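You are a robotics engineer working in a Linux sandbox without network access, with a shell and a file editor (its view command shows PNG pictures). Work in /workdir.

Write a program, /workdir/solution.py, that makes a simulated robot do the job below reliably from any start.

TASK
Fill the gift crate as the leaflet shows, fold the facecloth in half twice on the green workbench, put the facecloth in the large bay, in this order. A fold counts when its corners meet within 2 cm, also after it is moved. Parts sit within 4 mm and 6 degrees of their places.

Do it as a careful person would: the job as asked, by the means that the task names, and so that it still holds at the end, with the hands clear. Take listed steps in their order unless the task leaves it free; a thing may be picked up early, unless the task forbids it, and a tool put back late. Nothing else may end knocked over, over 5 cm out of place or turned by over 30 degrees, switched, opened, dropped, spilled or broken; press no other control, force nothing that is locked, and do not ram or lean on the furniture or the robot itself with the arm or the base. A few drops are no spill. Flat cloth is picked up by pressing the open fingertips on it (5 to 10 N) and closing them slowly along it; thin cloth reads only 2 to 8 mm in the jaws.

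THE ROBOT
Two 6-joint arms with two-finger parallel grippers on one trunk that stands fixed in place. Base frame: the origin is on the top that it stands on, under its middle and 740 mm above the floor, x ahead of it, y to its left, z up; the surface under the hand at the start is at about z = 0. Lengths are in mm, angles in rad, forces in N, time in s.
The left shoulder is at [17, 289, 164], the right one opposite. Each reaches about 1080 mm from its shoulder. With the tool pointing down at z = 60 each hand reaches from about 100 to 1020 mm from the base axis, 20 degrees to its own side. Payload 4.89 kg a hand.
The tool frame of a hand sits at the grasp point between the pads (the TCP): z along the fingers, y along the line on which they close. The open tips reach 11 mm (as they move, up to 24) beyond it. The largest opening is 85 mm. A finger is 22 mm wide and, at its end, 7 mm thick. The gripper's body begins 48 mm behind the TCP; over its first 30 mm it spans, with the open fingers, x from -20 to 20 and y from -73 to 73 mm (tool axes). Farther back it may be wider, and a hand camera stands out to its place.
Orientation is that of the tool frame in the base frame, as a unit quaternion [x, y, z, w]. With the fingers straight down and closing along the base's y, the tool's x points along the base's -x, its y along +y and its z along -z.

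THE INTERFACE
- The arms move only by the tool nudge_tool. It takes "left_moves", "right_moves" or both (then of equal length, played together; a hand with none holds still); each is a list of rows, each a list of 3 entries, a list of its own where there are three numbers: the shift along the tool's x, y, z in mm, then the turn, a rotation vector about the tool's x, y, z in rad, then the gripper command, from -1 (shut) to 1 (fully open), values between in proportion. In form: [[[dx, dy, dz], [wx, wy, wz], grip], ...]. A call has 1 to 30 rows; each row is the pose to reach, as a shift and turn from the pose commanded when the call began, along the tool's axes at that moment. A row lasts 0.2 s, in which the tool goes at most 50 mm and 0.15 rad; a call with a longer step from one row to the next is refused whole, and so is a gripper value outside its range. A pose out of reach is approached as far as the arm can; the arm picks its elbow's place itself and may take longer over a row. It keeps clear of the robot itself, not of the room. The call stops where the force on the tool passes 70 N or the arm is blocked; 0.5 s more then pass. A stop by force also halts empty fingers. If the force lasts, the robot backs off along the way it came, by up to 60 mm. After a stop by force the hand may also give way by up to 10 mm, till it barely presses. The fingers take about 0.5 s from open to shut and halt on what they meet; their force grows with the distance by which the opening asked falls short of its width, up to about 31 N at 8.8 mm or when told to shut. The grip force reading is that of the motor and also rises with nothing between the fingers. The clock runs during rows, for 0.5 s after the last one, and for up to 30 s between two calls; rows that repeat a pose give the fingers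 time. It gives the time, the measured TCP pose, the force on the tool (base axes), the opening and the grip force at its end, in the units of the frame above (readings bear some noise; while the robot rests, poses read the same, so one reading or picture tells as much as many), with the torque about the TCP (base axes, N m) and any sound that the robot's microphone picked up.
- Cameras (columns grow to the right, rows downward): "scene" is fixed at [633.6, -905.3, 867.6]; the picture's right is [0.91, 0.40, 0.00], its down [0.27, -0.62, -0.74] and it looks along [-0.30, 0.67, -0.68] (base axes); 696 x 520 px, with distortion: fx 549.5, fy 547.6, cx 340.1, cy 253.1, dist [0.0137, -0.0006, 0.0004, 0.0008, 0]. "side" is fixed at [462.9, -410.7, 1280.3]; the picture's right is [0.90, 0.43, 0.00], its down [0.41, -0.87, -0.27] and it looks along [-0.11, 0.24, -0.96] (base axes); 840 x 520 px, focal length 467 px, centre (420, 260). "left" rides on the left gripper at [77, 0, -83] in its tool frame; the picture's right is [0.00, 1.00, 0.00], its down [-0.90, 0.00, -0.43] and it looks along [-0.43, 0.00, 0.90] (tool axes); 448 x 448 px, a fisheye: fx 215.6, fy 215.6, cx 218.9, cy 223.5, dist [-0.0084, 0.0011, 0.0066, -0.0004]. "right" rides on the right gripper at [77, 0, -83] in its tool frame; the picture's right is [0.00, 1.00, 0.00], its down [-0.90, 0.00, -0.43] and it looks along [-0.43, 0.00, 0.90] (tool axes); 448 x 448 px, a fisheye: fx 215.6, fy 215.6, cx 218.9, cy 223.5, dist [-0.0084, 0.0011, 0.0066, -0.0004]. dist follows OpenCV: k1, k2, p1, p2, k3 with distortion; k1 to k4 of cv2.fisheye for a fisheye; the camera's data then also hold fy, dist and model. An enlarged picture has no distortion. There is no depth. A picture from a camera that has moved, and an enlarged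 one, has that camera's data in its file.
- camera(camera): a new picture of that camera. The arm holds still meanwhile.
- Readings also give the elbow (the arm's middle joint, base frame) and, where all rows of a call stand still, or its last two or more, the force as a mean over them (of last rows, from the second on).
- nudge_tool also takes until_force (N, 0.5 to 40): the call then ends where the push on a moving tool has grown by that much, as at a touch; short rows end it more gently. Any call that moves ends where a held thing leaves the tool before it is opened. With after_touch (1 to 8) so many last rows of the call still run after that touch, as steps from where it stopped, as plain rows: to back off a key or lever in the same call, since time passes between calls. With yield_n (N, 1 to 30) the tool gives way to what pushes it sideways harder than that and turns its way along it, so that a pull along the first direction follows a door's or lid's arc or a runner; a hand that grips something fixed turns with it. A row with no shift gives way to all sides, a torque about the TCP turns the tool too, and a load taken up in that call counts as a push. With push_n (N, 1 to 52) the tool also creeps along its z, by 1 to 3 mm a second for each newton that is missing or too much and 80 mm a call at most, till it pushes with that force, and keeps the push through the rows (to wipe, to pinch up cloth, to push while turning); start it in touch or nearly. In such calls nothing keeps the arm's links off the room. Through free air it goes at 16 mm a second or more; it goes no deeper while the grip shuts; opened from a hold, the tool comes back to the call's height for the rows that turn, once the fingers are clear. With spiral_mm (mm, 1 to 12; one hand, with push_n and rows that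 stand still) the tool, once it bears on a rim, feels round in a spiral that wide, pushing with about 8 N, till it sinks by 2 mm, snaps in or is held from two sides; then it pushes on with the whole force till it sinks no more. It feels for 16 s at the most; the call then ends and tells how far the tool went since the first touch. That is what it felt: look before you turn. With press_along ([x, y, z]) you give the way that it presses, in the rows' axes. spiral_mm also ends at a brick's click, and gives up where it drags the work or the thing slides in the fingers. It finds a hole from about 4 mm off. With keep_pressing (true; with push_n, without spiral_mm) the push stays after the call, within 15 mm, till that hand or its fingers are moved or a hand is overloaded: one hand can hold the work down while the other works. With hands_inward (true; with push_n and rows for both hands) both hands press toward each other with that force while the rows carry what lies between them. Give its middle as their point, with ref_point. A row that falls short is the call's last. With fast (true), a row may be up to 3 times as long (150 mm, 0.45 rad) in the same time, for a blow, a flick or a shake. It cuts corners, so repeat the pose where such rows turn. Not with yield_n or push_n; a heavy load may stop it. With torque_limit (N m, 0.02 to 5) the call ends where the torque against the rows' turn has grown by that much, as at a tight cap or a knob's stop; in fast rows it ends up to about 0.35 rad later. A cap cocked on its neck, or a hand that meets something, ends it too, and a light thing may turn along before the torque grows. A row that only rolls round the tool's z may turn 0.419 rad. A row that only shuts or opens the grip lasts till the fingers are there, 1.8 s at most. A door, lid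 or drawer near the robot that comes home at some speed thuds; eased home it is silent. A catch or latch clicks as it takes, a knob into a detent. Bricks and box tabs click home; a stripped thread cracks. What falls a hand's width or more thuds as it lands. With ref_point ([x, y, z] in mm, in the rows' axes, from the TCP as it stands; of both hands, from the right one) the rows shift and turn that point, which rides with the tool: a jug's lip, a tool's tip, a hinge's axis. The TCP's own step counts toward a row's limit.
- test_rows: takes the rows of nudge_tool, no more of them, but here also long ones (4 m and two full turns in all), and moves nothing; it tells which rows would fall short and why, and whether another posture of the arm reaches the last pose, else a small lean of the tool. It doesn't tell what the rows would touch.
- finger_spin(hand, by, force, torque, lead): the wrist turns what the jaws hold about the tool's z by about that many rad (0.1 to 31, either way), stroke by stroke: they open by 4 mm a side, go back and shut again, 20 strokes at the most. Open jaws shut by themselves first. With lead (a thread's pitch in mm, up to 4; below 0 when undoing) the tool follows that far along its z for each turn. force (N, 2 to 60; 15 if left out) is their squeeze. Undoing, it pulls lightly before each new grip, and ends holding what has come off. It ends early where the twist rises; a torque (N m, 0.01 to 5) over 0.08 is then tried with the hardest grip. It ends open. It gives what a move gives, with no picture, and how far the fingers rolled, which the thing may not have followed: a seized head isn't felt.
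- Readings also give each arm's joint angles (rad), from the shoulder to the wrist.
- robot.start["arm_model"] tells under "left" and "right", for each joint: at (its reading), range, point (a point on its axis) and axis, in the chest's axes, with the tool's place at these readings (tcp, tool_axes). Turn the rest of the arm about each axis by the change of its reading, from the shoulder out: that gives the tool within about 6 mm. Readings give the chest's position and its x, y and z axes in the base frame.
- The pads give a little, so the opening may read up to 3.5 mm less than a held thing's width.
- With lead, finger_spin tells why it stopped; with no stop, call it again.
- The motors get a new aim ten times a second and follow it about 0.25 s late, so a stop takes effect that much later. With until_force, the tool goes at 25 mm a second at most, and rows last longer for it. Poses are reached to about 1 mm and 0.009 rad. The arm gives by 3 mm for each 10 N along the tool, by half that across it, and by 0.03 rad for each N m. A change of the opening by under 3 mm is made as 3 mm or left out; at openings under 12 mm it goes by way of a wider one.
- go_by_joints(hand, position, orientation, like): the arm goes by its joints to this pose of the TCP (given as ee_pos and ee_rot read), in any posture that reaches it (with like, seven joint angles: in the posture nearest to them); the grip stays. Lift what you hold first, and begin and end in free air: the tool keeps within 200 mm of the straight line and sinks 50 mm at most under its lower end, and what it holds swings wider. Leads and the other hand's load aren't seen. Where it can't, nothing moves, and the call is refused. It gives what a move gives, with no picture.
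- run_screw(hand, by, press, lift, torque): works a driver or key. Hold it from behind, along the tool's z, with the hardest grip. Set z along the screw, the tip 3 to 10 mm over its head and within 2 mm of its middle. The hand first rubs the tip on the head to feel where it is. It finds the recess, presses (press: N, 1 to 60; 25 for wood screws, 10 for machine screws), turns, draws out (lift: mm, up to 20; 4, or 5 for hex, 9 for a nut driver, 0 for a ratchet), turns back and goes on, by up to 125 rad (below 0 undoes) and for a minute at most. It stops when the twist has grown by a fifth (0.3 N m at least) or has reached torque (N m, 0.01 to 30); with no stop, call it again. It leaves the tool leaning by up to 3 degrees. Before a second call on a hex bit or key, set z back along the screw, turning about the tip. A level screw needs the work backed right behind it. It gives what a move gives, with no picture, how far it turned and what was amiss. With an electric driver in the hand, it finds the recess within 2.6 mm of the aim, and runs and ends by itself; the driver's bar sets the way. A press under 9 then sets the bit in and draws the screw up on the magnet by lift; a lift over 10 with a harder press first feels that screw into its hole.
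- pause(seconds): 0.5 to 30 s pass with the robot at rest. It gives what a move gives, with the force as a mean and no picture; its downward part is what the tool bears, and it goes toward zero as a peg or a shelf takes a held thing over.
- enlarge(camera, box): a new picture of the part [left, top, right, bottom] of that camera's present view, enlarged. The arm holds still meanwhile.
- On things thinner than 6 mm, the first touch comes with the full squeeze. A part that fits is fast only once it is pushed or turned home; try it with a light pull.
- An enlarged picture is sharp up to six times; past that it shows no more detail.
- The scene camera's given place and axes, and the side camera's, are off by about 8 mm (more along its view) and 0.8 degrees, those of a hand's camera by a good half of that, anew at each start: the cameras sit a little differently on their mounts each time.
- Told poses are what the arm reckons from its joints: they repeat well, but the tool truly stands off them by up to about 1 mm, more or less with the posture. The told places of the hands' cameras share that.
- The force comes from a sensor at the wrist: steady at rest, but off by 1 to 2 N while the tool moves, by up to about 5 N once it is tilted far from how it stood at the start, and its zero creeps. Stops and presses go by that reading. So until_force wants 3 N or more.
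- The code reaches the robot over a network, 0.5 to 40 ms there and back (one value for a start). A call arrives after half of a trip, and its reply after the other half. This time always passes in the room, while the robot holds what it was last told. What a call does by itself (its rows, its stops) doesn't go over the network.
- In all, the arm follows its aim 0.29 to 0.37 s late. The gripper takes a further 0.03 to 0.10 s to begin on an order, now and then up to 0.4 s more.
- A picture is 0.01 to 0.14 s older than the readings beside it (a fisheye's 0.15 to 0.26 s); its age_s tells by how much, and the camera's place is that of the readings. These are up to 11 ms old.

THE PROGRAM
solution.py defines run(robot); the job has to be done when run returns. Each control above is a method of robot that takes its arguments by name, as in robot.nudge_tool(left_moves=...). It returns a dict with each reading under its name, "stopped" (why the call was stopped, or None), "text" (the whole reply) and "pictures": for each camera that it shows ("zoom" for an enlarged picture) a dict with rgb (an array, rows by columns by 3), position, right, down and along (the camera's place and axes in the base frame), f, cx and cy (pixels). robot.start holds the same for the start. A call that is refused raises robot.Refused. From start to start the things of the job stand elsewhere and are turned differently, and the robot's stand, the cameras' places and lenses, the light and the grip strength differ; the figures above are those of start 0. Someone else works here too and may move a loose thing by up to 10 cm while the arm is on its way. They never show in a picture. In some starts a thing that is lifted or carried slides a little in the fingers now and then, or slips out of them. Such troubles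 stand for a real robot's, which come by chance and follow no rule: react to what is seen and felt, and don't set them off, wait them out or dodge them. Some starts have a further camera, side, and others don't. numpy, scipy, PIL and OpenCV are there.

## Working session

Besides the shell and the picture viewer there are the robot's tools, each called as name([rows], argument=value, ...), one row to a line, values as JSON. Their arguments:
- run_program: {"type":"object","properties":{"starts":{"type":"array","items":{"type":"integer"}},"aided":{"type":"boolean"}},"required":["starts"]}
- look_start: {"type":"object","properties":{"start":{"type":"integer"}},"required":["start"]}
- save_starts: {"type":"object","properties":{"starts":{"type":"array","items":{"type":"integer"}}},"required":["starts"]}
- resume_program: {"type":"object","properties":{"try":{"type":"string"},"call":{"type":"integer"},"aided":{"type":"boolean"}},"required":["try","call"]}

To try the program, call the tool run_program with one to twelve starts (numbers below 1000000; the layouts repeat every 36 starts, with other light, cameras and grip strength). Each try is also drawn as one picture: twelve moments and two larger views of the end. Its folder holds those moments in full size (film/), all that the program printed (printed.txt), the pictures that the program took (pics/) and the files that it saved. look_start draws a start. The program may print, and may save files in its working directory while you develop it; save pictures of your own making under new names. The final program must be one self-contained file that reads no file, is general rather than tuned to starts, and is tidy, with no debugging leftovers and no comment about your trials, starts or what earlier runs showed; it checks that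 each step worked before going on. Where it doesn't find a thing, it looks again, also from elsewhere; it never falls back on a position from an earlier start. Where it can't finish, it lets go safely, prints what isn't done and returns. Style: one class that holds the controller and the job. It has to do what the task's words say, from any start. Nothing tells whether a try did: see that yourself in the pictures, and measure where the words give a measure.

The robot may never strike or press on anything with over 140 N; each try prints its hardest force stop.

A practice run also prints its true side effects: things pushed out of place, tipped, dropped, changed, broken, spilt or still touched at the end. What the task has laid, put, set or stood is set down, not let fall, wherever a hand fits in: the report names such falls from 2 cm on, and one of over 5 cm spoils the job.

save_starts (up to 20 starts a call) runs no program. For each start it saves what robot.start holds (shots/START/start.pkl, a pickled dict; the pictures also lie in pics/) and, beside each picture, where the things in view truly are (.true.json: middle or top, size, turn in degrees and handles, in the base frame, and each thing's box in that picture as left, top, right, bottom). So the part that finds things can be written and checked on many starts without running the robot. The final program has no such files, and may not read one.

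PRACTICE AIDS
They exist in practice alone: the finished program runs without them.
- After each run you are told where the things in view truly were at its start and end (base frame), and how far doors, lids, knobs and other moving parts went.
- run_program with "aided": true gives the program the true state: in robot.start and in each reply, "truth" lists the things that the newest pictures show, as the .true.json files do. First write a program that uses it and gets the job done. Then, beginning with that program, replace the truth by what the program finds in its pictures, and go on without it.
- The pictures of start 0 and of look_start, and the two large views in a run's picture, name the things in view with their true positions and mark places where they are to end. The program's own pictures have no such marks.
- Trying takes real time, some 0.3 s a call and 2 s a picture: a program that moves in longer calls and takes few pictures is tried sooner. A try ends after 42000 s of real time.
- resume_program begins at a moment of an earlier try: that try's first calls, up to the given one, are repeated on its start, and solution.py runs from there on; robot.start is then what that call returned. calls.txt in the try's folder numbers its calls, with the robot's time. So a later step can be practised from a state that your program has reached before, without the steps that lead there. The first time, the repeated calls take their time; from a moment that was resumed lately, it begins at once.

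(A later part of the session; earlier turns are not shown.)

```bash
cd /workdir && cat parts/00_head.py parts/10_motion.py
```

```text
"""Fill the gift crate, fold the facecloth in half twice and lay it in the large bay.

A pose is [x, y, z, lean_x, lean_y, yaw]: the tool points straight down, is turned by yaw
about the vertical and then leant by the level rotation vector (lean_x, lean_y).
Lengths are in mm, angles in rad, forces in N.
"""
import itertools

import cv2
import numpy as np
from scipy import ndimage
from scipy.optimize import least_squares
from scipy.spatial.distance import cdist
from scipy.spatial.transform import Rotation

HANDS = ("left", "right")
UP = np.array([0.0, 0.0, 1.0])
TOOL_DOWN = np.diag([-1.0, 1.0, -1.0])
FULL_GAP = 85.0

MOUNT_SLACK = (5.0, 5.0, 8.0, 0.01, 0.01, 0.01)
SLACK_FREE = (30.0, 30.0, 10.0, 0.2, 0.2, 0.4)
SLACK_NEAR = (5.0, 5.0, 3.0, 0.05, 0.05, 0.1)
SLACK_FIXED = (0.3, 0.3, 0.3, 0.003, 0.003, 0.003)
SLACK_LEVEL = (30.0, 30.0, 0.01, 1e-4, 1e-4, 0.3)
SLACK_RESTING = (10.0, 10.0, 0.2, 0.002, 0.002, 0.2)
SLACK_COARSE = (30.0, 30.0, 5.0, 0.01, 0.01, 0.3)

NAMES = {"long": "long divider", "short": "short divider", "pink": "pink bottle", "teal": "teal flask",
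         "orange": "orange bottle", "purple": "purple jar", "blue": "blue bottle"}

# Hue, its spread and the least saturation.
COLOURS = {"wood": (42.0, 12.5, 0.25), "brown": (20.0, 10.0, 0.28), "orange": (24.0, 9.0, 0.58),
           "bench": (132.0, 34.0, 0.08), "teal": (177.0, 11.0, 0.45), "blue": (218.0, 16.0, 0.4),
           "purple": (272.0, 20.0, 0.3), "pink": (342.0, 20.0, 0.18), "white": (0.0, 180.0, 0.0)}

BOARD_TOP = 8.0
CRATE_HALF = (126.0, 129.0, 20.0)
CRATE_FLOOR, SLOT_TOP, CRATE_RIM = 5.0, 36.5, 40.0
DIVIDERS = {"long": (122.5, 2.0, 18.0), "short": (22.5, 2.0, 18.0)}
# Radius, heights of shoulder and neck, radius of the cap, whole height.
BOTTLES = {"pink": (19.2, 52.0, 62.0, 10.1, 84.0), "teal": (20.0, 71.0, 79.0, 12.0, 96.0),
           "orange": (19.8, 59.5, 67.0, 16.7, 86.0), "purple": (20.5, 39.0, 41.5, 20.3, 56.0),
           "blue": (19.5, 52.0, 61.0, 13.8, 78.0)}
# The leaflet's steps: each part with its place in the crate, x towards the large bay, and its turn.
STEPS = ([("long", -72.0, 0.0, np.pi / 2)] + [("short", -97.0, y, 0.0) for y in (-75.0, -25.0, 25.0, 75.0)]
         + [(kind, -97.0, 50.0 * bay - 100.0, 0.0) for bay, kind in enumerate(("pink", "teal", "orange", "purple", "blue"))])
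LEAFLET_HALF = 210.0
LEAFLET_FACE = ((96.0, 2.0), (-45.0, 265.0))
CLOTH_SIDE = 300.0


class Job:
    """The controller of both arms and the job that they do."""

    def __init__(self, robot):
        self.robot = robot
        self.start = robot.start
        self.now = dict(robot.start)
        self.gap = {hand: FULL_GAP for hand in HANDS}
        self.mount = {hand: np.zeros(6) for hand in HANDS}
        self.lens = {hand: self.lens_in_tool(hand) for hand in HANDS}
        self.gain = {hand: np.ones(3) for hand in HANDS}
        self.held = {hand: None for hand in HANDS}
        self.things = {}
        self.seated = []
        self.tried = []
        self.obstacles = {"mast": self.rings([(z, 36.0) for z in np.arange(0.0, 1000.0, 40.0)])[::3]}

    # ------------------------------------------------------------------ geometry

    @staticmethod
    def turn(vector):
        return Rotation.from_rotvec(vector).as_matrix()

    @staticmethod
    def unit(vector):
        vector = np.asarray(vector, float)
        return vector / max(np.linalg.norm(vector), 1e-9)

    @staticmethod
    def heading(angle):
        return np.array([np.cos(angle), np.sin(angle), 0.0])

    @staticmethod
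    def bearing(vector):
        return float(np.arctan2(vector[1], vector[0]))

    @staticmethod
    def wrap(angle, near=0.0, period=2 * np.pi):
        return near + (angle - near + period / 2) % period - period / 2

    @staticmethod
    def at(point, z=None, yaw=0.0, lean=(0.0, 0.0)):
        """A pose at this point, or over it at the height z."""
        return np.array([point[0], point[1], point[2] if z is None else z, lean[0], lean[1], yaw], float)

    @staticmethod
    def shifted(pose, shift):
        return np.asarray(pose, float) + np.r_[shift, 0.0, 0.0, 0.0]

    def lean_to(self, way, angle):
        """The lean that swings the fingertips towards a level direction."""
        return (np.cross(self.unit([way[0], way[1], 0.0]), UP) * angle)[:2]

    def axes(self, pose):
        return self.turn([pose[3], pose[4], 0.0]) @ self.turn([0.0, 0.0, pose[5]]) @ TOOL_DOWN

    def pose_of(self, hand, point, axes):
        """The pose with these tool axes, its yaw in the range that the wrist has there."""
        swing = np.cross(-UP, axes[:, 2])
        lean = self.unit(swing) * np.arctan2(np.linalg.norm(swing), -axes[2, 2])
        yaw = self.bearing((self.turn(-lean) @ axes @ TOOL_DOWN)[:, 0])
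        return self.unwound(hand, self.at(point, None, yaw, lean))

    # ------------------------------------------------------------------ the arms' shape

    @staticmethod
    def other(hand):
        return HANDS[1 - HANDS.index(hand)]

    @staticmethod
    def base(hand):
        return np.array([60.0, 420.0 if hand == "left" else -420.0, 164.0])

    def outward(self, hand, point):
        """The heading of the arm that holds its tool upright at this point."""
        way = np.asarray(point[:2]) - self.base(hand)[:2]
        aside = np.arcsin(134.0 / max(np.linalg.norm(way), 134.0))
        return self.bearing(way) + (aside if hand == "left" else -aside)

    def twist(self, hand, pose):
        """How far the wrist is rolled from the middle of its range, in the sense of the yaw."""
        axes = self.axes(pose)
        cross = np.cross(axes[:, 2], np.cross(UP, self.heading(self.outward(hand, pose[:3] - 242.0 * axes[:, 2]))))
        return -np.arctan2(cross @ axes[:, 1], -cross @ axes[:, 0])

    def unwound(self, hand, pose):
        """The same pose with its yaw changed by whole turns into the range of the wrist."""
        twist = self.twist(hand, pose)
        return self.at(pose, None, self.wrap(pose[5] - twist, self.outward(hand, pose)) + twist, pose[3:5])

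    def posture(self, hand, pose):
        """Joint angles and link capsules of the elbow-up arm at a pose; None if out of reach."""
        side = 1.0 if hand == "right" else -1.0
        axes, base = self.axes(pose), self.base(hand)
        wrist = pose[:3] - 242.0 * axes[:, 2]
        if np.linalg.norm((wrist - base)[:2]) < 150.0:
            return None
        heading = self.outward(hand, wrist)
        ahead = self.heading(heading)
        inward = side * np.cross(UP, ahead)
        cross = side * np.cross(axes[:, 2], inward)
        if np.linalg.norm(cross) < 0.25:
            return None
        cross = self.unit(cross)
        knuckle = wrist - 100.0 * cross
        forearm_end = knuckle - 127.0 * inward
        out, rise = (forearm_end - base) @ ahead, forearm_end[2] - base[2]
        span = np.hypot(out, rise)
        if not 170.0 < span < 795.0:
            return None
        shoulder_lean = np.arctan2(out, rise) - np.arccos((425.0**2 + span**2 - 392.0**2) / (850.0 * span))
        elbow_bend = np.pi - np.arccos((425.0**2 + 392.0**2 - span**2) / (850.0 * 392.0))
        pitch = shoulder_lean + elbow_bend - np.arctan2(cross @ ahead, cross[2]) + np.pi / 2
        bend = np.arccos(np.clip(axes[:, 2] @ inward, -1.0, 1.0))
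        roll = side * np.arctan2(cross @ axes[:, 1], -cross @ axes[:, 0])
        joints = np.array([side * heading, shoulder_lean, 0.0, elbow_bend, pitch, bend, roll])
        limits = np.array(self.start["arm_model"][hand]["range"])
        if np.any((joints < limits[:, 0] + 0.03)[[0, 1, 3, 4, 5, 6]] | (joints > limits[:, 1] - 0.03)[[0, 1, 3, 4, 5, 6]]):
            return None
        shoulder = base + 138.0 * inward
        elbow = shoulder + 425.0 * (np.sin(shoulder_lean) * ahead + np.cos(shoulder_lean) * UP)
        camera = pose[:3] + axes @ [80.0, 0.0, -98.0]
        links = [(shoulder, elbow, 52.0), (shoulder, base, 62.0), (elbow, elbow - 131.0 * inward, 60.0),
                 (elbow - 131.0 * inward, forearm_end, 42.0), (forearm_end, knuckle + 15.0 * inward, 45.0),
                 (knuckle, wrist + 15.0 * cross, 45.0), (wrist, pose[:3] - 115.0 * axes[:, 2], 42.0),
                 (camera, pose[:3] - 125.0 * axes[:, 2], 26.0)]
        return {"joints": joints, "links": links}

    @staticmethod
    def tip_reach(gap):
        """How far the fingertips stand beyond the TCP."""
        return float(np.interp(gap, [0, 20, 43, 60, 75, 85], [24.0, 24.0, 22.0, 19.0, 15.0, 11.0]))

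    def hand_boxes(self, gap):
        """The gripper as boxes (middle, half size) in the tool frame."""
        tip, half = self.tip_reach(gap), gap / 2
        boxes = [((0.0, 0.0, -70.0), (20.0, 62.0 + 0.13 * gap, 22.0))]
        for side in (-1.0, 1.0):
            boxes.append(((0.0, side * (half + 3.75), tip - 19.0), (11.0, 3.75, 19.0)))
            boxes.append(((0.0, side * (half + 10.0), tip - 38.0), (14.0, 10.0, 10.0)))
            boxes.append(((0.0, side * (half + 17.0), tip - 58.0), (19.0, 20.0, 10.0)))
        return boxes

    @staticmethod
    def link_distance(points, a, b):
        along = np.clip((points - a) @ (b - a) / ((b - a) @ (b - a)), 0.0, 1.0)
        return np.linalg.norm(points - a - along[:, None] * (b - a), axis=1)

    def arm_spheres(self, hand, pose, gap, fingers=True):
        """An arm with its gripper as spheres: rows of middle and radius."""
        posture = self.posture(hand, pose)
        links = posture["links"] if posture else []
        spheres = [np.c_[np.linspace(a, b, 2 + int(np.linalg.norm(b - a) / 30)), np.full(2 + int(np.linalg.norm(b - a) / 30), radius)]
                   for a, b, radius in links]
        for y, z, radius in ((gap / 2, 10.0, 14.0), (gap / 2 + 8.0, -20.0, 18.0), (gap / 4 + 28.0, -55.0, 26.0), (20.0, -90.0, 34.0))[0 if fingers else 2:]:
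            spheres.append(np.c_[pose[:3] + np.array([[0.0, y, z], [0.0, -y, z]]) @ self.axes(pose).T, [radius] * 2])
        return np.concatenate(spheres)

    def arms_apart(self, poses, gap=FULL_GAP, fingers=True):
        left, right = (self.arm_spheres(hand, poses[hand], gap, fingers) for hand in HANDS)
        return float((cdist(left[:, :3], right[:, :3]) - left[:, 3:] - right[:, 3]).min())

    def clearance(self, hand, pose, gap=FULL_GAP, ignore=(), load=True, only_arm=False):
        """The least distance of arm, gripper and load from the known things and the bench top."""
        posture = self.posture(hand, pose)
        if posture is None:
            return -1000.0
        axes = self.axes(pose)
        least = min(min(a[2], b[2]) - radius for a, b, radius in posture["links"])
        clouds = [cloud for name, cloud in self.obstacles.items() if name not in ignore]
        points = np.concatenate(clouds) if clouds else np.full((1, 3), 1e4)
        for a, b, radius in posture["links"]:
            least = min(least, self.link_distance(points[points[:, 2] > min(a[2], b[2]) - radius - 100.0], a, b)
                        .min(initial=1e4) - radius)
        if only_arm:
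            return float(least)
        local = (points[np.linalg.norm(points - pose[:3], axis=1) < 260.0] - pose[:3]) @ axes
        boxes = self.hand_boxes(gap)
        if load and self.held[hand]:
            corners = self.corners(self.held[hand])
            boxes.append(((corners.max(axis=0) + corners.min(axis=0)) / 2, np.ptp(corners, axis=0) / 2))
        for middle, half in boxes:
            beyond = np.abs(local - middle) - half
            apart = np.linalg.norm(np.maximum(beyond, 0.0), axis=1) + np.minimum(beyond.max(axis=1), 0.0)
            least = min(least, apart.min(initial=1e4))
            if middle[2] < -25.0:
                least = min(least, pose[2] + axes[2] @ middle - np.abs(axes[2]) @ half)
        return float(least)

    def way_clearance(self, hand, path, gap, floor=-np.inf):
        """The least clearance along a path, from the things and from the other arm; it ends early under the floor."""
        other, least = self.other(hand), np.inf
        spheres = self.arm_spheres(other, self.pose(other), self.gap[other])
        for a, b in zip(path, path[1:]):
            for pose in np.linspace(a, b, 2 + int(np.linalg.norm((b - a) * [1, 1, 1, 200, 200, 100]) / 30))[1:]:
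                own = self.arm_spheres(hand, pose, gap)
                apart = (cdist(own[:, :3], spheres[:, :3]) - own[:, 3:] - spheres[:, 3]).min()
                least = min(least, self.clearance(hand, pose, gap), apart - 10.0)
                if least <= floor:
                    return least
        return least

    def ways(self, hand, here, goal):
        """Paths from one pose to another: up, across and down at first, then by ever other detours."""
        top = max(here[2], goal[2])
        for pull, rise in sorted(itertools.product((0.0, 70.0, 140.0, -80.0), (0.0, 30.0, 70.0, 130.0, 210.0, 300.0)),
                                 key=lambda way: abs(way[0]) + way[1]):
            ends = [self.at(pose, min(top + rise, max(top, 480.0)), pose[5], pose[3:5]) for pose in (here, goal)]
            middle = (ends[0] + ends[1]) / 2
            middle = self.shifted(middle, pull * self.unit((self.base(hand) - middle[:3]) * [1, 1, 0]))
            if min(here[2], goal[2]) > 230.0 and not pull and not rise:
                yield [here, goal]
            yield [here, ends[0], middle, ends[1], goal]
        chance = np.random.default_rng(0)
        for spread in np.linspace(60.0, 220.0, 250):
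            vias = [self.shifted(pose, chance.uniform(-spread, spread, 3) + 60.0 * UP) for pose in (here, goal)]
            yield [here, *(self.at(via, max(via[2], 160.0), via[5], via[3:5]) for via in vias), goal]

    def plan_way(self, hand, goal, gap):
        """The first of the ways that keeps clear, or else the clearest, and its clearance."""
        here, best = self.pose(hand), (-np.inf, [goal])
        wanted = min(28.0, self.clearance(hand, here, gap), self.way_clearance(hand, [goal, goal], gap)) - 4.0
        for number, path in enumerate(self.ways(hand, here, goal)):
            least = self.way_clearance(hand, path, gap, best[0] + 1.0)
            if least > best[0] + 1.0:
                best = (least, [pose for before, pose in zip(path, path[1:]) if np.abs(pose - before).max() > 1e-6] or [goal])
            if best[0] >= wanted or (number >= 24 and best[0] > 12.0):
                break
        return best

    # ------------------------------------------------------------------ moving

    def call(self, name, **arguments):
        reply = getattr(self.robot, name)(**arguments)
        self.now.update(reply)
        return reply

    def tool(self, hand):
        """The measured place and axes of a tool."""
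        return np.array(self.now[hand + "_ee_pos"], float), Rotation.from_quat(self.now[hand + "_ee_rot"]).as_matrix()

    def pose(self, hand):
        return self.pose_of(hand, *self.tool(hand))

    def opening(self, hand):
        return self.now[hand + "_finger_gap"]

    def row(self, hand, shift=(0.0, 0.0, 0.0), turn=(0.0, 0.0, 0.0)):
        return [[float(v) for v in shift], [float(v) for v in turn], float(2.0 * self.gap[hand] / FULL_GAP - 1.0)]

    def drive(self, paths, step=46.0, **options):
        """Lead one or both hands through equally many poses. True if they got to the end."""
        paths = {hand: [np.asarray(pose, float) for pose in path] for hand, path in paths.items()}
        for _ in range(40):
            last = {hand: self.pose(hand) for hand in paths}
            origin = {hand: self.tool(hand) for hand in paths}
            rows = {hand: [] for hand in paths}
            first = next(iter(paths))
            while paths[first] and len(rows[first]) < 30:
                ways = {hand: path[0] - last[hand] for hand, path in paths.items()}
                count = max(1, int(np.ceil(max(max(np.linalg.norm(way[:3]) / step,
                                                   (np.linalg.norm(way[3:5]) + abs(way[5])) / min(0.135, step / 110))
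                                               for way in ways.values()))))
                for hand, (place, axes) in origin.items():
                    last[hand] = last[hand] + ways[hand] / count
                    turn = Rotation.from_matrix(axes.T @ self.axes(last[hand])).as_rotvec()
                    rows[hand].append(self.row(hand, axes.T @ (last[hand][:3] - place), turn))
                    if count == 1:
                        paths[hand].pop(0)
                if max(np.linalg.norm(made[-1][1]) for made in rows.values()) > 2.3:
                    break
            if self.call("nudge_tool", **{hand + "_moves": made for hand, made in rows.items()}, **options)["stopped"]:
                return False
            if not paths[first]:
                return True
        return False

    def move(self, hand, *path, gap=None, **options):
        if gap is not None:
            self.gap[hand] = float(gap)
        return self.drive({hand: path}, **options)

    def set_gap(self, hands, gap, rows=1, **options):
        """Open or shut one or both grippers where they stand; more rows make it slower."""
        moves = {}
        for hand in [hands] if isinstance(hands, str) else hands:
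            moves[hand + "_moves"] = []
            for between in np.linspace(self.gap[hand], gap, rows + 1)[1:]:
                self.gap[hand] = float(between)
                moves[hand + "_moves"].append(self.row(hand))
        return self.call("nudge_tool", **moves, **options)

    def go(self, hand, *path, **options):
        if not self.move(hand, *path, **options):
            raise RuntimeError(f"the {hand} arm was stopped: {self.now['stopped']}")

    def go_exactly(self, hand, goal, **options):
        for _ in range(3):
            self.go(hand, goal, **options)
            if np.abs((self.pose(hand) - goal) * [1, 1, 0.5, 60, 60, 120]).max() < 0.15:
                break

    def travel(self, hand, goal, gap=None):
        """Go to a pose by a way that keeps clear of everything known; an empty other hand makes room."""
        goal = self.unwound(hand, goal)
        widest = max(self.gap[hand], gap or 0.0)
        least, path = self.plan_way(hand, goal, widest)
        if least < 10.0 and not self.held[self.other(hand)] and not self.parked(self.other(hand)) and not self.parked(hand, goal):
            self.park(self.other(hand))
            least, path = self.plan_way(hand, goal, widest)
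        if least < -4.0:
            raise RuntimeError(f"no clear way for the {hand} arm")
        self.go(hand, *path, gap=gap, step=36.0 if self.held[hand] else 46.0)

    def home(self, hand):
        return self.at(self.base(hand) * [0.0, 1.1, 0.0] + [430.0, 0.0, 400.0])

    def parked(self, hand, pose=None):
        return np.linalg.norm((self.pose(hand) if pose is None else pose)[:3] - self.home(hand)[:3]) < 30.0

    def park(self, hand):
        if not self.parked(hand):
            self.travel(hand, self.home(hand))

    def right_arms(self):
        """Bring an arm that stands in another posture into the one with the elbow up."""
        for hand in HANDS:
            posture = self.posture(hand, self.pose(hand))
            if posture is None or np.abs(posture["joints"] - self.now[hand + "_joint angles"]).max() > 0.4:
                self.call("go_by_joints", hand=hand, position=self.home(hand)[:3].tolist(), orientation=[0, 1, 0, 0],
                          like=self.posture(hand, self.home(hand))["joints"].tolist())
```

```bash
cd /workdir && cat parts/20_camera.py parts/25_fit.py
```

```text
    # ------------------------------------------------------------------ cameras

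    def lens_in_tool(self, hand):
        """The told place and axes of a hand's camera in its tool frame."""
        place, axes = self.tool(hand)
        view = self.as_view(self.start["pictures"][hand], hand)
        return axes.T @ (view["place"] - place), axes.T @ view["axes"]

    @staticmethod
    def as_view(picture, camera):
        axes = Rotation.from_matrix(np.array([picture["right"], picture["down"], picture["along"]]).T).as_matrix()
        return {"rgb": np.asarray(picture["rgb"]), "camera": camera, "axes": axes,
                "place": np.array(picture["position"], float), "model": picture.get("model"),
                "f": np.array([picture["f"], picture.get("fy", picture["f"])]),
                "middle": np.array([picture["cx"], picture["cy"]]) - 0.5, "dist": picture.get("dist")}

    def eye(self, view):
        """Place and axes of a view's camera, with what is known of its mount's error."""
        mount = self.mount.get(view["camera"], np.zeros(6))
        return view["place"] + view["axes"] @ mount[:3], view["axes"] @ self.turn(mount[3:])

    def project(self, view, points):
        """Pixels of points; those behind the camera come to lie far outside the picture."""
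        place, axes = self.eye(view)
        local = (np.asarray(points, float) - place) @ axes
        depth = np.maximum(local[..., 2:], 1e-3)
        flat = local[..., :2] / depth
        if view["model"] == "fisheye":
            radius = np.maximum(np.linalg.norm(flat, axis=-1, keepdims=True), 1e-9)
            angle = np.arctan(radius)
            flat = flat / radius * angle * np.polyval([*view["dist"][::-1], 1.0], angle**2)
        return np.clip(view["middle"] + view["f"] * flat, -1e4, 1e4)

    def rays(self, view, pixels):
        flat = (np.asarray(pixels, float) - view["middle"]) / view["f"]
        if view["model"] == "fisheye":
            radius = np.maximum(np.linalg.norm(flat, axis=-1, keepdims=True), 1e-9)
            angle = radius / np.polyval([*view["dist"][::-1], 1.0], radius**2)
            flat = flat / radius * np.tan(np.minimum(angle, 1.5))
        return np.concatenate([flat, np.ones_like(flat[..., :1])], axis=-1) @ self.eye(view)[1].T

    def on_level(self, view, pixels, z):
        """Where the rays of these pixels meet the level z."""
        place, rays = self.eye(view)[0], self.rays(view, pixels)
        return place + rays * ((z - place[2]) / np.minimum(rays[..., 2:], -1e-3))

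    @staticmethod
    def sample(image, pixels, outside=0.0):
        """Bilinear values of an image at any array of pixels."""
        flat = np.asarray(pixels, np.float32).reshape(-1, 2)
        padded = np.zeros((-(-len(flat) // 1024) * 1024, 2), np.float32)
        padded[:len(flat)] = flat
        values = cv2.remap(image, padded.reshape(-1, 1024, 2), None, cv2.INTER_LINEAR, borderValue=(outside,) * 4)
        return values.reshape((-1,) + image.shape[2:])[:len(flat)].reshape(np.shape(pixels)[:-1] + image.shape[2:])

    def look(self, hand, points=None, margin=0.0):
        """A picture of a hand's camera: the whole view, or enlarged to these points and a margin round them."""
        if points is None:
            view = self.as_view(self.call("camera", camera=hand)["pictures"][hand], hand)
        else:
            view = self.as_view(self.call("enlarge", camera=hand, box=self.box_round(hand, points, margin))
                                ["pictures"]["zoom"], hand)
        view["tool"], view["gap"] = self.tool(hand), self.opening(hand)
        return view

    def lens_view(self, hand, place, axes):
        """What is known of a hand camera's view, were the tool to stand there."""
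        return dict(self.as_view(self.start["pictures"][hand], hand), place=place + axes @ self.lens[hand][0],
                    axes=axes @ self.lens[hand][1], tool=(place, axes), gap=self.gap[hand])

    def box_round(self, hand, points, margin):
        lens = self.lens_view(hand, *self.tool(hand))
        place, axes = self.eye(lens)
        around = np.atleast_2d(points)[:, None, :] + margin * np.r_[np.eye(3), -np.eye(3)]
        local = (around.reshape(-1, 3) - place) @ axes
        flat = local[:, :2] / np.maximum(local[:, 2:], 1.0)
        half = np.clip(np.ptp(flat, axis=0).max() / 2, 0.14, 1.1)
        middle = np.clip((flat.min(axis=0) + flat.max(axis=0)) / 2, half - [1.3, 1.5], [1.3, 1.5] - half)
        corners = np.array([[*(middle + half * np.array(signs)), 1.0] for signs in itertools.product((-1, 1), repeat=2)])
        pixels = self.project(lens, place + corners @ axes.T)
        box = [pixels[:2, 0].max(), pixels[::2, 1].max(), pixels[2:, 0].min(), pixels[1::2, 1].min()]
        return [int(np.clip(round(value), 0, lens["rgb"].shape[0])) for value in box]

    def over(self, hand, point, height, yaw=0.0, pitch=0.0):
        """The pose with the camera this high over a point; a pitch turns the camera towards straight down."""
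        pose = self.at(point, height, yaw, self.lean_to(-self.heading(yaw), pitch))
        return self.shifted(pose, -self.axes(pose) @ self.lens[hand][0])

    def vantage(self, hand, eyes, points, yaws=None, beside=()):
        """A pose with the camera at one of the eyes that sees the points and keeps clear, also of these poses of the other arm."""
        points, best = np.atleast_2d(points), (-np.inf, None)
        for rank, eye in enumerate(np.asarray(eyes, float)):
            sight = self.unit(points.mean(axis=0) - eye)
            lean = self.lean_to(sight, np.arccos(-sight[2])) if yaws is None else (0.0, 0.0)
            for yaw in np.arange(0.0, 2 * np.pi, np.pi / 4) if yaws is None else yaws:
                pose = self.at(eye, None, yaw, lean)
                pose = self.unwound(hand, self.shifted(pose, -self.axes(pose) @ self.lens[hand][0]))
                room = self.clearance(hand, pose)
                if room > 5.0:
                    room = min([room] + [self.arms_apart({hand: pose, self.other(hand): other}) - 20.0 for other in beside])
                    seen = self.visible(self.lens_view(hand, pose[:3], self.axes(pose)), points).mean()
                    merit = min(room, 35.0) + 80.0 * seen - 2.0 * abs(pose[5] - self.pose(hand)[5]) - abs(self.twist(hand, pose)) - 3.0 * rank
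                    if room > 5.0 and merit > best[0]:
                        best = (merit, pose)
        return best[1]

    def look_from(self, hand, eyes, points, margin, yaws=None):
        """An enlarged view of points from one of the eyes, as a list: empty if the hand can't get to any."""
        pose = self.vantage(hand, eyes, points, yaws)
        if pose is None:
            return []
        try:
            self.travel(hand, pose, gap=FULL_GAP)
        except RuntimeError:
            return []
        return [self.look(hand, points, margin)]

    # ------------------------------------------------------------------ colours

    def balance(self, view):
        """Take a camera's colour cast from the green of the bench."""
        logs = np.log(cv2.GaussianBlur(view["rgb"].astype(np.float32), (0, 0), 0.8) + 8.0)
        red, blue = logs[..., 0] - logs[..., 1], logs[..., 2] - logs[..., 1]
        green = (abs(red + 0.27) < 0.18) & (abs(blue + 0.16) < 0.28) & (logs[..., 1] > 4.55)
        if green.mean() > 0.02:
            self.gain[view["camera"]] = np.exp([-0.23 - np.median(red[green]), 0.0, -0.14 - np.median(blue[green])])

    @staticmethod
    def ramp(values, low, high):
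        return np.clip((values - low) / (high - low), 0.0, 1.0)

    def shade(self, view, colour):
        """Per pixel, from 0 to 1, how well it matches a colour."""
        if "hsv" not in view:
            view["smooth"] = cv2.GaussianBlur(view["rgb"].astype(np.float32), (0, 0), 0.7)
            balanced = view["smooth"] * (self.gain[view["camera"]] / 255.0).astype(np.float32)
            view["hsv"] = cv2.split(cv2.cvtColor(balanced, cv2.COLOR_RGB2HSV))
        if colour not in view:
            hue, saturation, value = view["hsv"]
            middle, spread, least = COLOURS[colour]
            if colour in ("wood", "brown"):
                hue = hue - 4.0 * self.ramp(saturation, 0.6, 1.0)
            match = self.ramp(abs(self.wrap(hue, middle, 360.0) - middle), spread + 2.0, spread - 2.0)
            match = match * self.ramp(saturation, least - 0.05, least + 0.05) * self.ramp(value, 0.05, 0.13)
            if colour == "white":
                match = self.ramp(saturation, 0.27, 0.19) * self.ramp(value, 0.3, 0.45)
            elif colour == "orange":
                match = match * self.ramp(saturation + value, 1.3, 1.42)
            elif colour == "brown":
                match = match * self.ramp(saturation + value, 1.48, 1.36)
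            view[colour] = match.astype(np.float32)
        return view[colour]

    # ------------------------------------------------------------------ fitting shapes to pictures

    @staticmethod
    def box(half, middle=(0.0, 0.0, 0.0)):
        return np.array(list(itertools.product((-1.0, 1.0), repeat=3))) * half + middle

    @staticmethod
    def rings(profile):
        angles = np.linspace(0.0, 2 * np.pi, 36, endpoint=False)
        return np.concatenate([np.c_[radius * np.cos(angles), radius * np.sin(angles), np.full(36, z)]
                               for z, radius in profile])

    def shape(self, kind):
        """A thing as convex solids in its own frame, each with its colour."""
        if kind == "crate":
            return [(self.box(CRATE_HALF, (0.0, 0.0, CRATE_HALF[2])), "wood")]
        if kind == "leaflet":
            return [(np.array([[x, y, z] for x, z in LEAFLET_FACE for y in (-LEAFLET_HALF, LEAFLET_HALF)]), "white")]
        if kind in DIVIDERS:
            return [(self.box(DIVIDERS[kind]), "brown")]
        radius, shoulder, neck, cap_radius, height = BOTTLES[kind]
        neck_radius = min(cap_radius, radius - 4.0) - 1.0
        body = [(0.0, radius - 1.5), (1.5, radius), (shoulder, radius),
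                ((shoulder + neck) / 2, 0.6 * radius + 0.4 * neck_radius), (neck, neck_radius)]
        cap = [(neck, cap_radius), (height - 0.8, cap_radius), (height, cap_radius - 0.8)]
        return [(self.rings(body) - UP * height / 2, kind), (self.rings(cap) - UP * height / 2, "white")]

    def thing(self, kind, place, axes):
        return {"kind": kind, "place": np.array(place, float), "axes": np.array(axes, float), "support": 0.0}

    @staticmethod
    def placed(thing, points):
        return thing["place"] + np.asarray(points, float) @ thing["axes"].T

    def corners(self, thing):
        return self.placed(thing, np.concatenate([points for points, _ in self.shape(thing["kind"])]))

    def visible(self, view, points):
        """Which points lie inside the picture and are not hidden by the gripper."""
        pixels = self.project(view, points)
        seen = np.all((pixels > 3.0) & (pixels < np.array(view["rgb"].shape[1::-1]) - 4.0), axis=-1)
        place, axes = view["tool"]
        origin, ways = (self.eye(view)[0] - place) @ axes, (points - self.eye(view)[0]) @ axes + 1e-9
        for middle, half in self.hand_boxes(view["gap"]):
            cuts = (np.array([np.subtract(middle, half) - 3.0, np.add(middle, half) + 3.0]) - origin) / ways[..., None, :]
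            enter, leave = cuts.min(axis=-2).max(axis=-1), cuts.max(axis=-2).min(axis=-1)
            seen &= (enter > leave) | (enter > 1.0) | (leave < 0.0)
        return seen

    def silhouette(self, view, thing, points):
        """Points along the outline of a solid, in its own frame, with the outward normals in the picture."""
        pixels = self.project(view, self.placed(thing, points))
        hull = cv2.convexHull(pixels.astype(np.float32), returnPoints=False)[:, 0]
        starts, ends = points[hull], points[np.roll(hull, -1)]
        lengths = np.linalg.norm(ends - starts, axis=1)
        counts = np.where(lengths > 6.0, np.ceil(np.sqrt(lengths) * 2.5), np.where(lengths > 3.7, 4, 1)).astype(int)
        edges = np.repeat(np.arange(len(hull)), counts)
        shares = np.concatenate([(np.arange(count) + 1.0) / (count + 1.0) for count in counts])[:, None]
        own = starts[edges] + shares * (ends - starts)[edges]
        along = (self.project(view, self.placed(thing, own + 0.01 * (ends - starts)[edges]))
                 - self.project(view, self.placed(thing, own)))
        normals = along[:, ::-1] * [1.0, -1.0] / np.maximum(np.linalg.norm(along, axis=1, keepdims=True), 1e-9)
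        return own, normals

    def find_edges(self, view, thing, reach):
        """For points of a thing's outline the nearby edges in a picture, as far as reach to either side."""
        solids, found = self.shape(thing["kind"]), []
        scale = np.linalg.norm(thing["place"] - self.eye(view)[0]) / view["f"][0]
        offsets = np.arange(-np.ceil(reach / scale) - 4.0, np.ceil(reach / scale) + 4.1, 0.5)
        for index, (points, colour) in enumerate(solids):
            own, normals = self.silhouette(view, thing, points)
            pixels = self.project(view, self.placed(thing, own))
            keep = self.visible(view, self.placed(thing, own)) & (self.placed(thing, own)[:, 2] > thing.get("hidden below", -np.inf))
            if len(solids) > 1:
                cover = cv2.convexHull(self.project(view, self.placed(thing, solids[1 - index][0])).astype(np.float32))
                covered = np.array([cv2.pointPolygonTest(cover, pixel, True) > -1.5 for pixel in pixels.tolist()])
                cap_in_front = (self.eye(view)[0] - thing["place"]) @ thing["axes"][:, 2] > solids[1][0][:, 2].min()
                keep &= ~covered | (cap_in_front and index == 1)
            if not keep.any():
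                continue
            own, normals, pixels = own[keep], normals[keep], pixels[keep]
            lines = pixels[:, None] + offsets[:, None] * normals[:, None]
            match = ndimage.uniform_filter1d(self.sample(self.shade(view, colour), lines), 4, axis=1)
            slope = np.linalg.norm(ndimage.gaussian_filter1d(self.sample(view["smooth"], lines), 1.2, axis=1, order=1), axis=2)
            inside = np.maximum(match[:, 4:-12], match[:, 1:-15])
            step = inside * (1.0 - (0.4 if colour == "white" else 0.9) * match[:, 14:-2])
            peak = (slope[:, 8:-8] >= slope[:, 7:-9]) & (slope[:, 8:-8] >= slope[:, 9:-7])
            score = step * np.sqrt(np.minimum(slope[:, 8:-8] / 8.0, 1.0)) * (0.3 + 0.7 * peak)
            best = (score * (1.0 - 0.35 * abs(offsets[8:-8]) / offsets[-9])).argmax(axis=1)
            rows = np.arange(len(best))
            before, top, after = (slope[rows, best + 8 + k] for k in (-1, 0, 1))
            shift = offsets[best + 8] + np.clip(0.25 * (after - before) / np.maximum(2 * top - before - after, 1e-3), -0.25, 0.25)
            found.append((own, normals, pixels + shift[:, None] * normals, score[rows, best], shift))
        if not found:
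            return None
        own, normals, targets, weights, shifts = (np.concatenate(column) for column in zip(*found))
        return {"view": view, "own": own, "normals": normals, "targets": targets, "weights": weights,
                "shifts": shifts, "scale": scale}

    def fit(self, thing, views, reach=12.0, slack=None, calibrate=None, frame=np.eye(3)):
        """The thing moved onto its outlines in the views; with calibrate, that hand's camera is set right too.

        slack tells how freely it may shift along and turn about the axes of the frame.
        Its support is the share of the outline that lies on a matching edge.
        """
        slack = np.r_[SLACK_FREE if slack is None else slack, 0.4, MOUNT_SLACK if calibrate else []]
        values = np.r_[np.zeros(7), self.mount[calibrate] if calibrate else []]
        moved = dict(thing)

        def misses(values, edges):
            moved.update(place=thing["place"] + frame @ values[:3], axes=self.turn(frame @ values[3:6]) @ thing["axes"])
            if calibrate:
                self.mount[calibrate] = values[7:]
            return np.concatenate([(np.sum((self.project(e["view"], self.placed(moved, e["own"])) - e["targets"])
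                                           * e["normals"], axis=1) + values[6]) * e["scale"] for e in edges])

        while True:
            edges = [e for e in (self.find_edges(view, moved, reach) for view in views) if e]
            if not edges:
                return dict(thing, support=0.0)
            if reach < 1.0:
                break
            trust = np.concatenate([self.ramp(e["weights"], 0.1, 0.6) / (0.3 + e["scale"] + reach / 4)**2 for e in edges])
            steps = np.diag(np.minimum(slack, 1.0) * 1e-3)
            slopes = np.array([(misses(values + step, edges) - misses(values - step, edges)) / (2 * step.max()) for step in steps]).T
            for _ in range(4):
                miss = misses(values, edges)
                weights = trust / (1.0 + (miss / (0.15 + reach / 5))**2)
                values = values - np.linalg.solve(slopes.T @ (weights[:, None] * slopes) + np.diag(slack**-2.0),
                                                  slopes.T @ (weights * miss) + values / slack**2)
            misses(values, edges)
            reach *= 0.65
        good = np.concatenate([(e["weights"] > 0.3) & (abs(e["shifts"]) < 0.8 + 0.6 / e["scale"]) for e in edges])
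        return dict(moved, support=good.sum() / (len(good) + 4.0), swell=values[6])
```

```bash
cd /workdir && cat parts/27_find.py parts/30_scene.py
```

```text
    # ------------------------------------------------------------------ finding things

    def evidence(self, views, points, colour):
        """How well points match a colour, as a mean over the views; nan where none shows them."""
        total, count = 0.0, 0.0
        for view in views:
            seen = self.visible(view, points)
            total = total + seen * self.sample(self.shade(view, colour), self.project(view, points))
            count = count + seen
        return np.where(count > 0, total / np.maximum(count, 1), np.nan)

    def search_level(self, kind, views, region, probes):
        """The best level pose of a large thing, by probes (points, colour, weight) on and around it."""
        places = np.array(list(itertools.product(np.arange(*region[0], 16.0), np.arange(*region[1], 16.0), [0.0])))
        found = []
        for yaw in np.arange(-0.6, 0.61, 0.1):
            axes = self.turn(UP * yaw)
            scores = sum(weight * np.nan_to_num(self.evidence(views, places[:, None] + points @ axes.T, colour), nan=0.4).mean(axis=1)
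                         for points, colour, weight in probes)
            found.append((scores.max(), self.thing(kind, places[scores.argmax()], axes)))
        found.sort(key=lambda entry: -entry[0])
        return max((self.fit(thing, views, 24.0, SLACK_COARSE) for _, thing in found[:3]), key=lambda thing: thing["support"])

    def find_crate(self, views):
        ring = np.array([[x, y, 0.0] for x in np.linspace(-1, 1, 5) for y in np.linspace(-1, 1, 5) if max(abs(x), abs(y)) == 1])
        probes = [(ring * 113.0 + UP * 40.0, "wood", 1.0), (ring * 60.0, "wood", 0.5), (ring * 145.0 + UP * 30.0, "wood", -1.0)]
        return self.search_level("crate", views, ((330.0, 720.0), (-330.0, 260.0)), probes)

    def find_leaflet(self, views):
        (front, _), (back, top) = LEAFLET_FACE
        across, rise = np.linspace(-195.0, 195.0, 9), np.linspace(0.03, 0.95, 5)

        def face(spots):
            return np.array([[front + (back - front) * share, y, top * share] for y, share in spots])

        inside = face([(y, share) for y in across for share in rise[[0, -1]]] + [(y, share) for y in across[[0, -1]] for share in rise])
        beside = face([(y, share) for y in (-230.0, 230.0) for share in rise / 2])
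        before = np.array([[front + 14.0, y, 0.0] for y in across])
        probes = [(inside, "white", 1.0), (inside, "bench", -1.0), (beside, "bench", 0.7), (before, "bench", 0.7)]
        return self.search_level("leaflet", views, ((60.0, 400.0), (-330.0, 260.0)), probes)

    def blobs(self, view, colour, least, most):
        """Patches of a colour over the bench, of an area between these: their pixels, the largest first."""
        mask = cv2.morphologyEx((self.shade(view, colour) > 0.5).astype(np.uint8), cv2.MORPH_CLOSE, np.ones((3, 3)))
        count, labels, stats, _ = cv2.connectedComponentsWithStats(mask)
        found = []
        for label in sorted(range(1, count), key=lambda label: -stats[label, 4])[:12]:
            pixels = np.argwhere(labels == label)[:, ::-1]
            point = self.on_level(view, pixels.mean(axis=0), 25.0)
            area = len(pixels) * ((point - self.eye(view)[0]) @ view["axes"][:, 2] / view["f"][0])**2
            if least < area < most and 80.0 < point[0] < 860.0 and abs(point[1]) < 780.0:
                found.append(pixels)
        return found

    def overlap(self, thing, views):
        """How well a thing's colours fill its outlines and stop at them, from -1 to 1."""
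        inside, around = [], []
        for view in views:
            for points, colour in self.shape(thing["kind"]):
                middle = points.mean(axis=0)
                own, normals = self.silhouette(view, thing, points)
                own, normals = (values[self.visible(view, self.placed(thing, own))] for values in (own, normals))
                if len(own):
                    shade = self.shade(view, colour)
                    inside.append(self.sample(shade, self.project(view, self.placed(thing, middle + 0.7 * (own - middle)))))
                    if colour != "white":
                        around.append(self.sample(shade, self.project(view, self.placed(thing, own)) + 4.0 * normals))
        if not around:
            return -1.0
        return float(np.concatenate(inside).mean() - np.concatenate(around).mean())

    def find_bottle(self, kind, views):
        """The bottle of a colour, standing or lying; None if the views don't show it."""
        radius, shoulder, _, _, height = BOTTLES[kind]
        standing, lying = [], []
        for view in views:
            for pixels in self.blobs(view, kind, 100.0, 9000.0)[:3]:
                for z, flip in itertools.product(np.linspace(0.0, shoulder + 8.0, 6), (0.0, np.pi)):
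                    place = self.on_level(view, pixels.mean(axis=0), z + flip / np.pi * (height - shoulder))
                    standing.append(self.thing(kind, [*place[:2], height / 2 + 3.0], self.turn([flip, 0.0, 0.0])))
                for yaw, z in itertools.product(np.arange(0.0, 2 * np.pi, np.pi / 8), (radius + 3.0, radius + CRATE_RIM)):
                    axes = self.turn(UP * yaw) @ self.turn([0.0, np.pi / 2, 0.0])
                    place = self.on_level(view, pixels.mean(axis=0), z) + axes[:, 2] * (height - shoulder) * 0.4
                    lying.append(self.thing(kind, place, axes))
        fits = [self.fit(guess, views, 12.0) for guesses in (standing, lying)
                for guess in sorted(guesses, key=lambda guess: -self.overlap(guess, views))[:4]]
        return max((thing for thing in fits if thing["support"] > 0.45 and self.rests(thing)),
                   key=lambda thing: thing["support"] + 0.5 * self.overlap(thing, views), default=None)

    def rests(self, thing):
        return -12.0 < self.corners(thing)[:, 2].min() < CRATE_RIM + 15.0

    def settled(self, thing, views, reach):
        """A loose part fitted freely or as resting squarely on the bench or the board, whichever the views bear out."""
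        thing = self.slid(self.fit(thing, views, reach, SLACK_NEAR), views)
        up = thing["axes"][2]
        if thing["kind"] in BOTTLES and abs(up[2]) < 0.7:
            square = self.unit(up * [1.0, 1.0, 0.0])
        else:
            square = np.sign(up) * (np.abs(up) == np.abs(up).max())
        squared = dict(thing, axes=self.turn(np.cross(thing["axes"] @ square, UP)) @ thing["axes"])
        lowest = self.corners(squared)[:, 2].min()
        fits = [self.fit(dict(squared, place=thing["place"] + UP * (z - lowest)), views, reach, SLACK_RESTING)
                for z in np.linspace(0.0, BOARD_TOP, 3)]
        best = max(fits, key=lambda thing: thing["support"])
        free = max((self.fit(guess, views, reach, SLACK_NEAR) for guess in (thing, best)), key=lambda thing: thing["support"])
        return free if free["support"] > best["support"] + 0.06 and self.corners(free)[:, 2].min() > -3.0 else best

    def slid(self, thing, views):
        """A long divider shifted along itself to where the views show its ends; any other thing as it is."""
        if thing["kind"] != "long":
            return thing
        length, _, height = DIVIDERS["long"]
        along = np.arange(-220.0, 220.5, 1.0)
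        lines = self.placed(thing, [[[x, 0.0, z] for x in along] for z in (3.0 - height, height - 3.0)])
        brown = np.nan_to_num(self.evidence(views, lines, "brown").min(axis=0) - 0.4)
        shifts = np.arange(-70.0, 70.5, 1.0)
        beyond = np.abs(along - shifts[:, None]) - length
        scores = (-np.sign(beyond) * (np.abs(beyond) < 25.0)) @ brown - 0.03 * np.abs(shifts)
        return dict(thing, place=self.placed(thing, [shifts[scores.argmax()], 0.0, 0.0]))

    def divider_guesses(self, views):
        """Standing and lying dividers wherever the views agree on something brown."""
        grid = np.stack(np.meshgrid(np.arange(100.0, 820.0, 2.5), np.arange(-720.0, 420.0, 2.5), [0.0], indexing="ij"), axis=-1)[:, :, 0]
        maps = [np.nan_to_num(self.evidence(views, grid + UP * z, "brown")) for z in (6.0, 18.0, 25.0, 32.0)]
        guesses = []
        for footprint, height, tilt in ((np.mean(maps[1:], axis=0), 22.0, 0.0), (maps[0], 7.0, np.pi / 2)):
            for threshold in (0.4, 0.7):
                labels, count = ndimage.label(ndimage.gaussian_filter(footprint, 0.7) > threshold, np.ones((3, 3)))
                for label in range(1, count + 1):
                    points = grid[labels == label, :2].astype(np.float32)
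                    if len(points) < 10:
                        continue
                    middle, sides, angle = cv2.minAreaRect(points)
                    yaw = np.radians(angle) + (np.pi / 2 if sides[1] > sides[0] else 0.0)
                    if 25.0 < max(sides) < 300.0 and min(sides) < 70.0 and (min(sides) > 20.0 or not tilt):
                        kind = "long" if max(sides) > 100.0 else "short"
                        spare = max(DIVIDERS[kind][0] - max(sides) / 2 - 10.0, 0.0)
                        for slide, swing in itertools.product({-spare, 0.0, spare}, {0.0, tilt * (kind == "short")}):
                            guesses.append(self.thing(kind, np.r_[middle, height] + slide * self.heading(yaw),
                                                      self.turn(UP * (yaw + swing)) @ self.turn([tilt, 0.0, 0.0])))
        return guesses

    def find_dividers(self, views):
        """All dividers that the views show, the surest first."""
        fits = [self.fit(guess, views, 9.0) for guess in self.divider_guesses(views) if self.overlap(guess, views) > 0.1]
        found = []
        for thing in sorted(fits, key=lambda thing: -thing["support"] - self.overlap(thing, views) - 0.3 * (thing["kind"] == "long")):
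            if thing["support"] > 0.5 and self.rests(thing) and not any(self.inside(other, thing["place"], 19.0) for other in found):
                found.append(thing)
        return found

    def inside(self, thing, point, margin):
        own = np.concatenate([points for points, _ in self.shape(thing["kind"])])
        local = (point - thing["place"]) @ thing["axes"]
        return bool(np.all((local > own.min(axis=0) - margin) & (local < own.max(axis=0) + margin)))

    # ------------------------------------------------------------------ knowing the scene

    def surface(self, kind):
        """Points all over a thing, in its own frame."""
        def grid(*spans):
            return np.array(list(itertools.product(*spans)))

        if kind == "crate":
            points = grid(np.linspace(-1.0, 1.0, 43), np.linspace(-1.0, 1.0, 44), (10.0, 25.0, CRATE_RIM)) * [*CRATE_HALF[:2], 1.0]
            return points[np.any(np.abs(points[:, :2]) > np.array(CRATE_HALF[:2]) - 7.0, axis=1)]
        if kind == "leaflet":
            return np.array([[x, y, z] for x, z in np.linspace(*LEAFLET_FACE, 21) for y in np.linspace(-LEAFLET_HALF, LEAFLET_HALF, 29)])
        if kind in DIVIDERS:
            length, thickness, height = DIVIDERS[kind]
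            return grid(np.linspace(-length, length, int(length / 3)), (-thickness, thickness), np.linspace(-height, height, 5))
        radius, shoulder, neck, cap_radius, height = BOTTLES[kind]
        levels = np.linspace(0.0, height, 14)
        return self.rings(zip(levels - height / 2, np.interp(levels, (shoulder, neck), (radius, cap_radius))))[::2]

    def note(self, name, thing):
        """Remember where a thing is, or with None that it is there no more."""
        if thing is None:
            self.things.pop(name, None)
            self.obstacles.pop(name, None)
            return
        self.things[name] = thing
        self.obstacles[name] = self.placed(thing, self.surface(thing["kind"]))
        if name == "crate":
            for step in self.seated:
                self.obstacles[step] = self.placed(self.goal(step), self.surface(step[0]))

    def goal(self, step, lift=0.0):
        """A part at its place in the crate, or so much above it."""
        kind, x, y, yaw = step
        half_height = DIVIDERS[kind][2] if kind in DIVIDERS else BOTTLES[kind][4] / 2
        crate = self.things["crate"]
        return self.thing(kind, self.placed(crate, [x, y, CRATE_FLOOR + half_height + lift]), crate["axes"] @ self.turn(UP * yaw))

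    @staticmethod
    def patch(middle, half_x, half_y):
        return np.array([[x, y, 0.0] for x in (-half_x, 0.0, half_x) for y in (-half_y, 0.0, half_y)]) + middle

    def levelled(self, thing):
        """A crate or leaflet set flat on the bench."""
        return dict(thing, place=thing["place"] * [1.0, 1.0, 0.0], axes=self.turn(UP * self.bearing(thing["axes"][:, 0])))

    def rim(self):
        return self.placed(self.things["crate"], self.patch(UP * CRATE_RIM, *CRATE_HALF[:2]))

    def overview(self):
        """Find crate and leaflet from high above, from one place after another."""
        for hand, eye in (("left", (490.0, 120.0)), ("left", (600.0, -20.0)), ("right", (520.0, -250.0)), ("left", (450.0, 300.0))):
            pose = self.pose(hand)
            self.go(hand, self.at(pose, max(pose[2], 430.0), pose[5]))
            self.travel(hand, self.over(hand, eye, 540.0, 0.0, 0.3), gap=FULL_GAP)
            view = self.look(hand)
            self.balance(view)
            for name, find in (("crate", self.find_crate), ("leaflet", self.find_leaflet)):
                if name not in self.things:
                    thing = find([view])
                    self.note(name, thing if thing["support"] > 0.45 else None)
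            if "crate" in self.things and "leaflet" in self.things:
                return
        raise RuntimeError("the crate and the leaflet were not both found")

    def find_crate_again(self, hand):
        eyes = [self.things["crate"]["place"] + [30.0, y, 560.0] for y in (0.0, -80.0, 80.0)]
        for view in self.look_from(hand, eyes, self.rim(), 170.0):
            crate = self.find_crate([view])
            if crate["support"] > 0.45:
                self.note("crate", crate)
                return
        self.note("crate", None)
        self.overview()

    def calibrate(self, hand):
        """Find how a hand's camera truly sits, from views of the crate that all have to agree."""
        side = 1.0 if hand == "left" else -1.0
        for _ in range(3):
            views = []
            for x, y, z, yaw in ((-30.0, 150.0, 470.0, 0.2), (70.0, -110.0, 430.0, -1.4), (20.0, 0.0, 270.0, -2.9),
                                 (10.0, 30.0, 260.0, -1.5), (0.0, 0.0, 265.0, 0.1), (10.0, 40.0, 330.0, 1.2)):
                eyes = [self.things["crate"]["place"] + [x + out, side * y, z + rise] for rise in (0.0, 50.0) for out in (0.0, 50.0)]
                views += self.look_from(hand, eyes, self.rim(), 25.0, [side * yaw, side * yaw * 0.8])
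            self.mount[hand] = np.zeros(6)
            crate = self.fit(self.levelled(self.things["crate"]), views, 20.0, SLACK_LEVEL, calibrate=hand)
            if len(views) > 3 and min(self.fit(crate, [view], 1.5, SLACK_LEVEL)["support"] for view in views) > 0.5:
                self.note("crate", crate)
                return
            self.mount[hand] = np.zeros(6)
            self.find_crate_again(hand)
        raise RuntimeError(f"the {hand} camera could not be checked against the crate")

    def measure_leaflet(self, hand):
        for reach in (20.0, None):
            leaflet = self.things["leaflet"]
            eyes = [self.placed(leaflet, [x, y, 560.0]) for x in (260.0, 340.0) for y in (0.0, 100.0, -100.0)]
            views = self.look_from(hand, eyes, self.corners(leaflet), 25.0 if reach else 130.0)
            leaflet = self.fit(leaflet, views, reach, SLACK_COARSE) if reach or not views else self.find_leaflet(views)
            if leaflet["support"] > 0.5:
                self.note("leaflet", self.levelled(self.fit(self.levelled(leaflet), views, 12.0, SLACK_LEVEL)))
                return

    def survey(self, everywhere=False):
        """Find the parts that are still loose: on the right of the crate, or all over the bench."""
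        crate = self.things["crate"]["place"]
        right = self.patch([470.0, crate[1] - 330.0, 20.0], 290.0, 230.0)
        stations = [("right", right, (360.0, -60.0)), ("right", right, (610.0, 70.0)), ("right", right, (560.0, -130.0))]
        if everywhere:
            middle = self.patch([500.0, crate[1], 20.0], 260.0, 260.0)
            stations += [("right", right, (420.0, 90.0)), ("right", middle, (460.0, -100.0)), ("left", middle, (620.0, 30.0)),
                         ("left", middle, (450.0, 130.0))]
        views = []
        for hand, points, (x, y) in stations:
            eyes = [[x + out, points[4, 1] + y - aside, z] for z in (540.0, 480.0) for aside in (0.0, 80.0) for out in (0.0, -60.0)]
            views += self.look_from(hand, eyes, points, 20.0)
        for name in self.loose():
            self.note(name, None)
        wanted = [step[0] for step in STEPS if step not in self.seated]
        found = [self.find_bottle(kind, views) for kind in wanted if kind in BOTTLES]
        if any(kind in DIVIDERS for kind in wanted):
            found += [thing for thing in self.find_dividers(views)
                      if not any(self.inside(self.goal(step), thing["place"], 8.0) for step in self.seated)]
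        for number, thing in enumerate(found):
            if thing and thing["kind"] in wanted:
                wanted.remove(thing["kind"])
                self.note(f"{thing['kind']} {number}", self.settled(thing, views, 8.0))
        if wanted and not everywhere:
            self.survey(everywhere=True)

    def loose(self, kind=None):
        return [name for name, thing in self.things.items()
                if name not in ("crate", "leaflet") and kind in (None, thing["kind"])]
```

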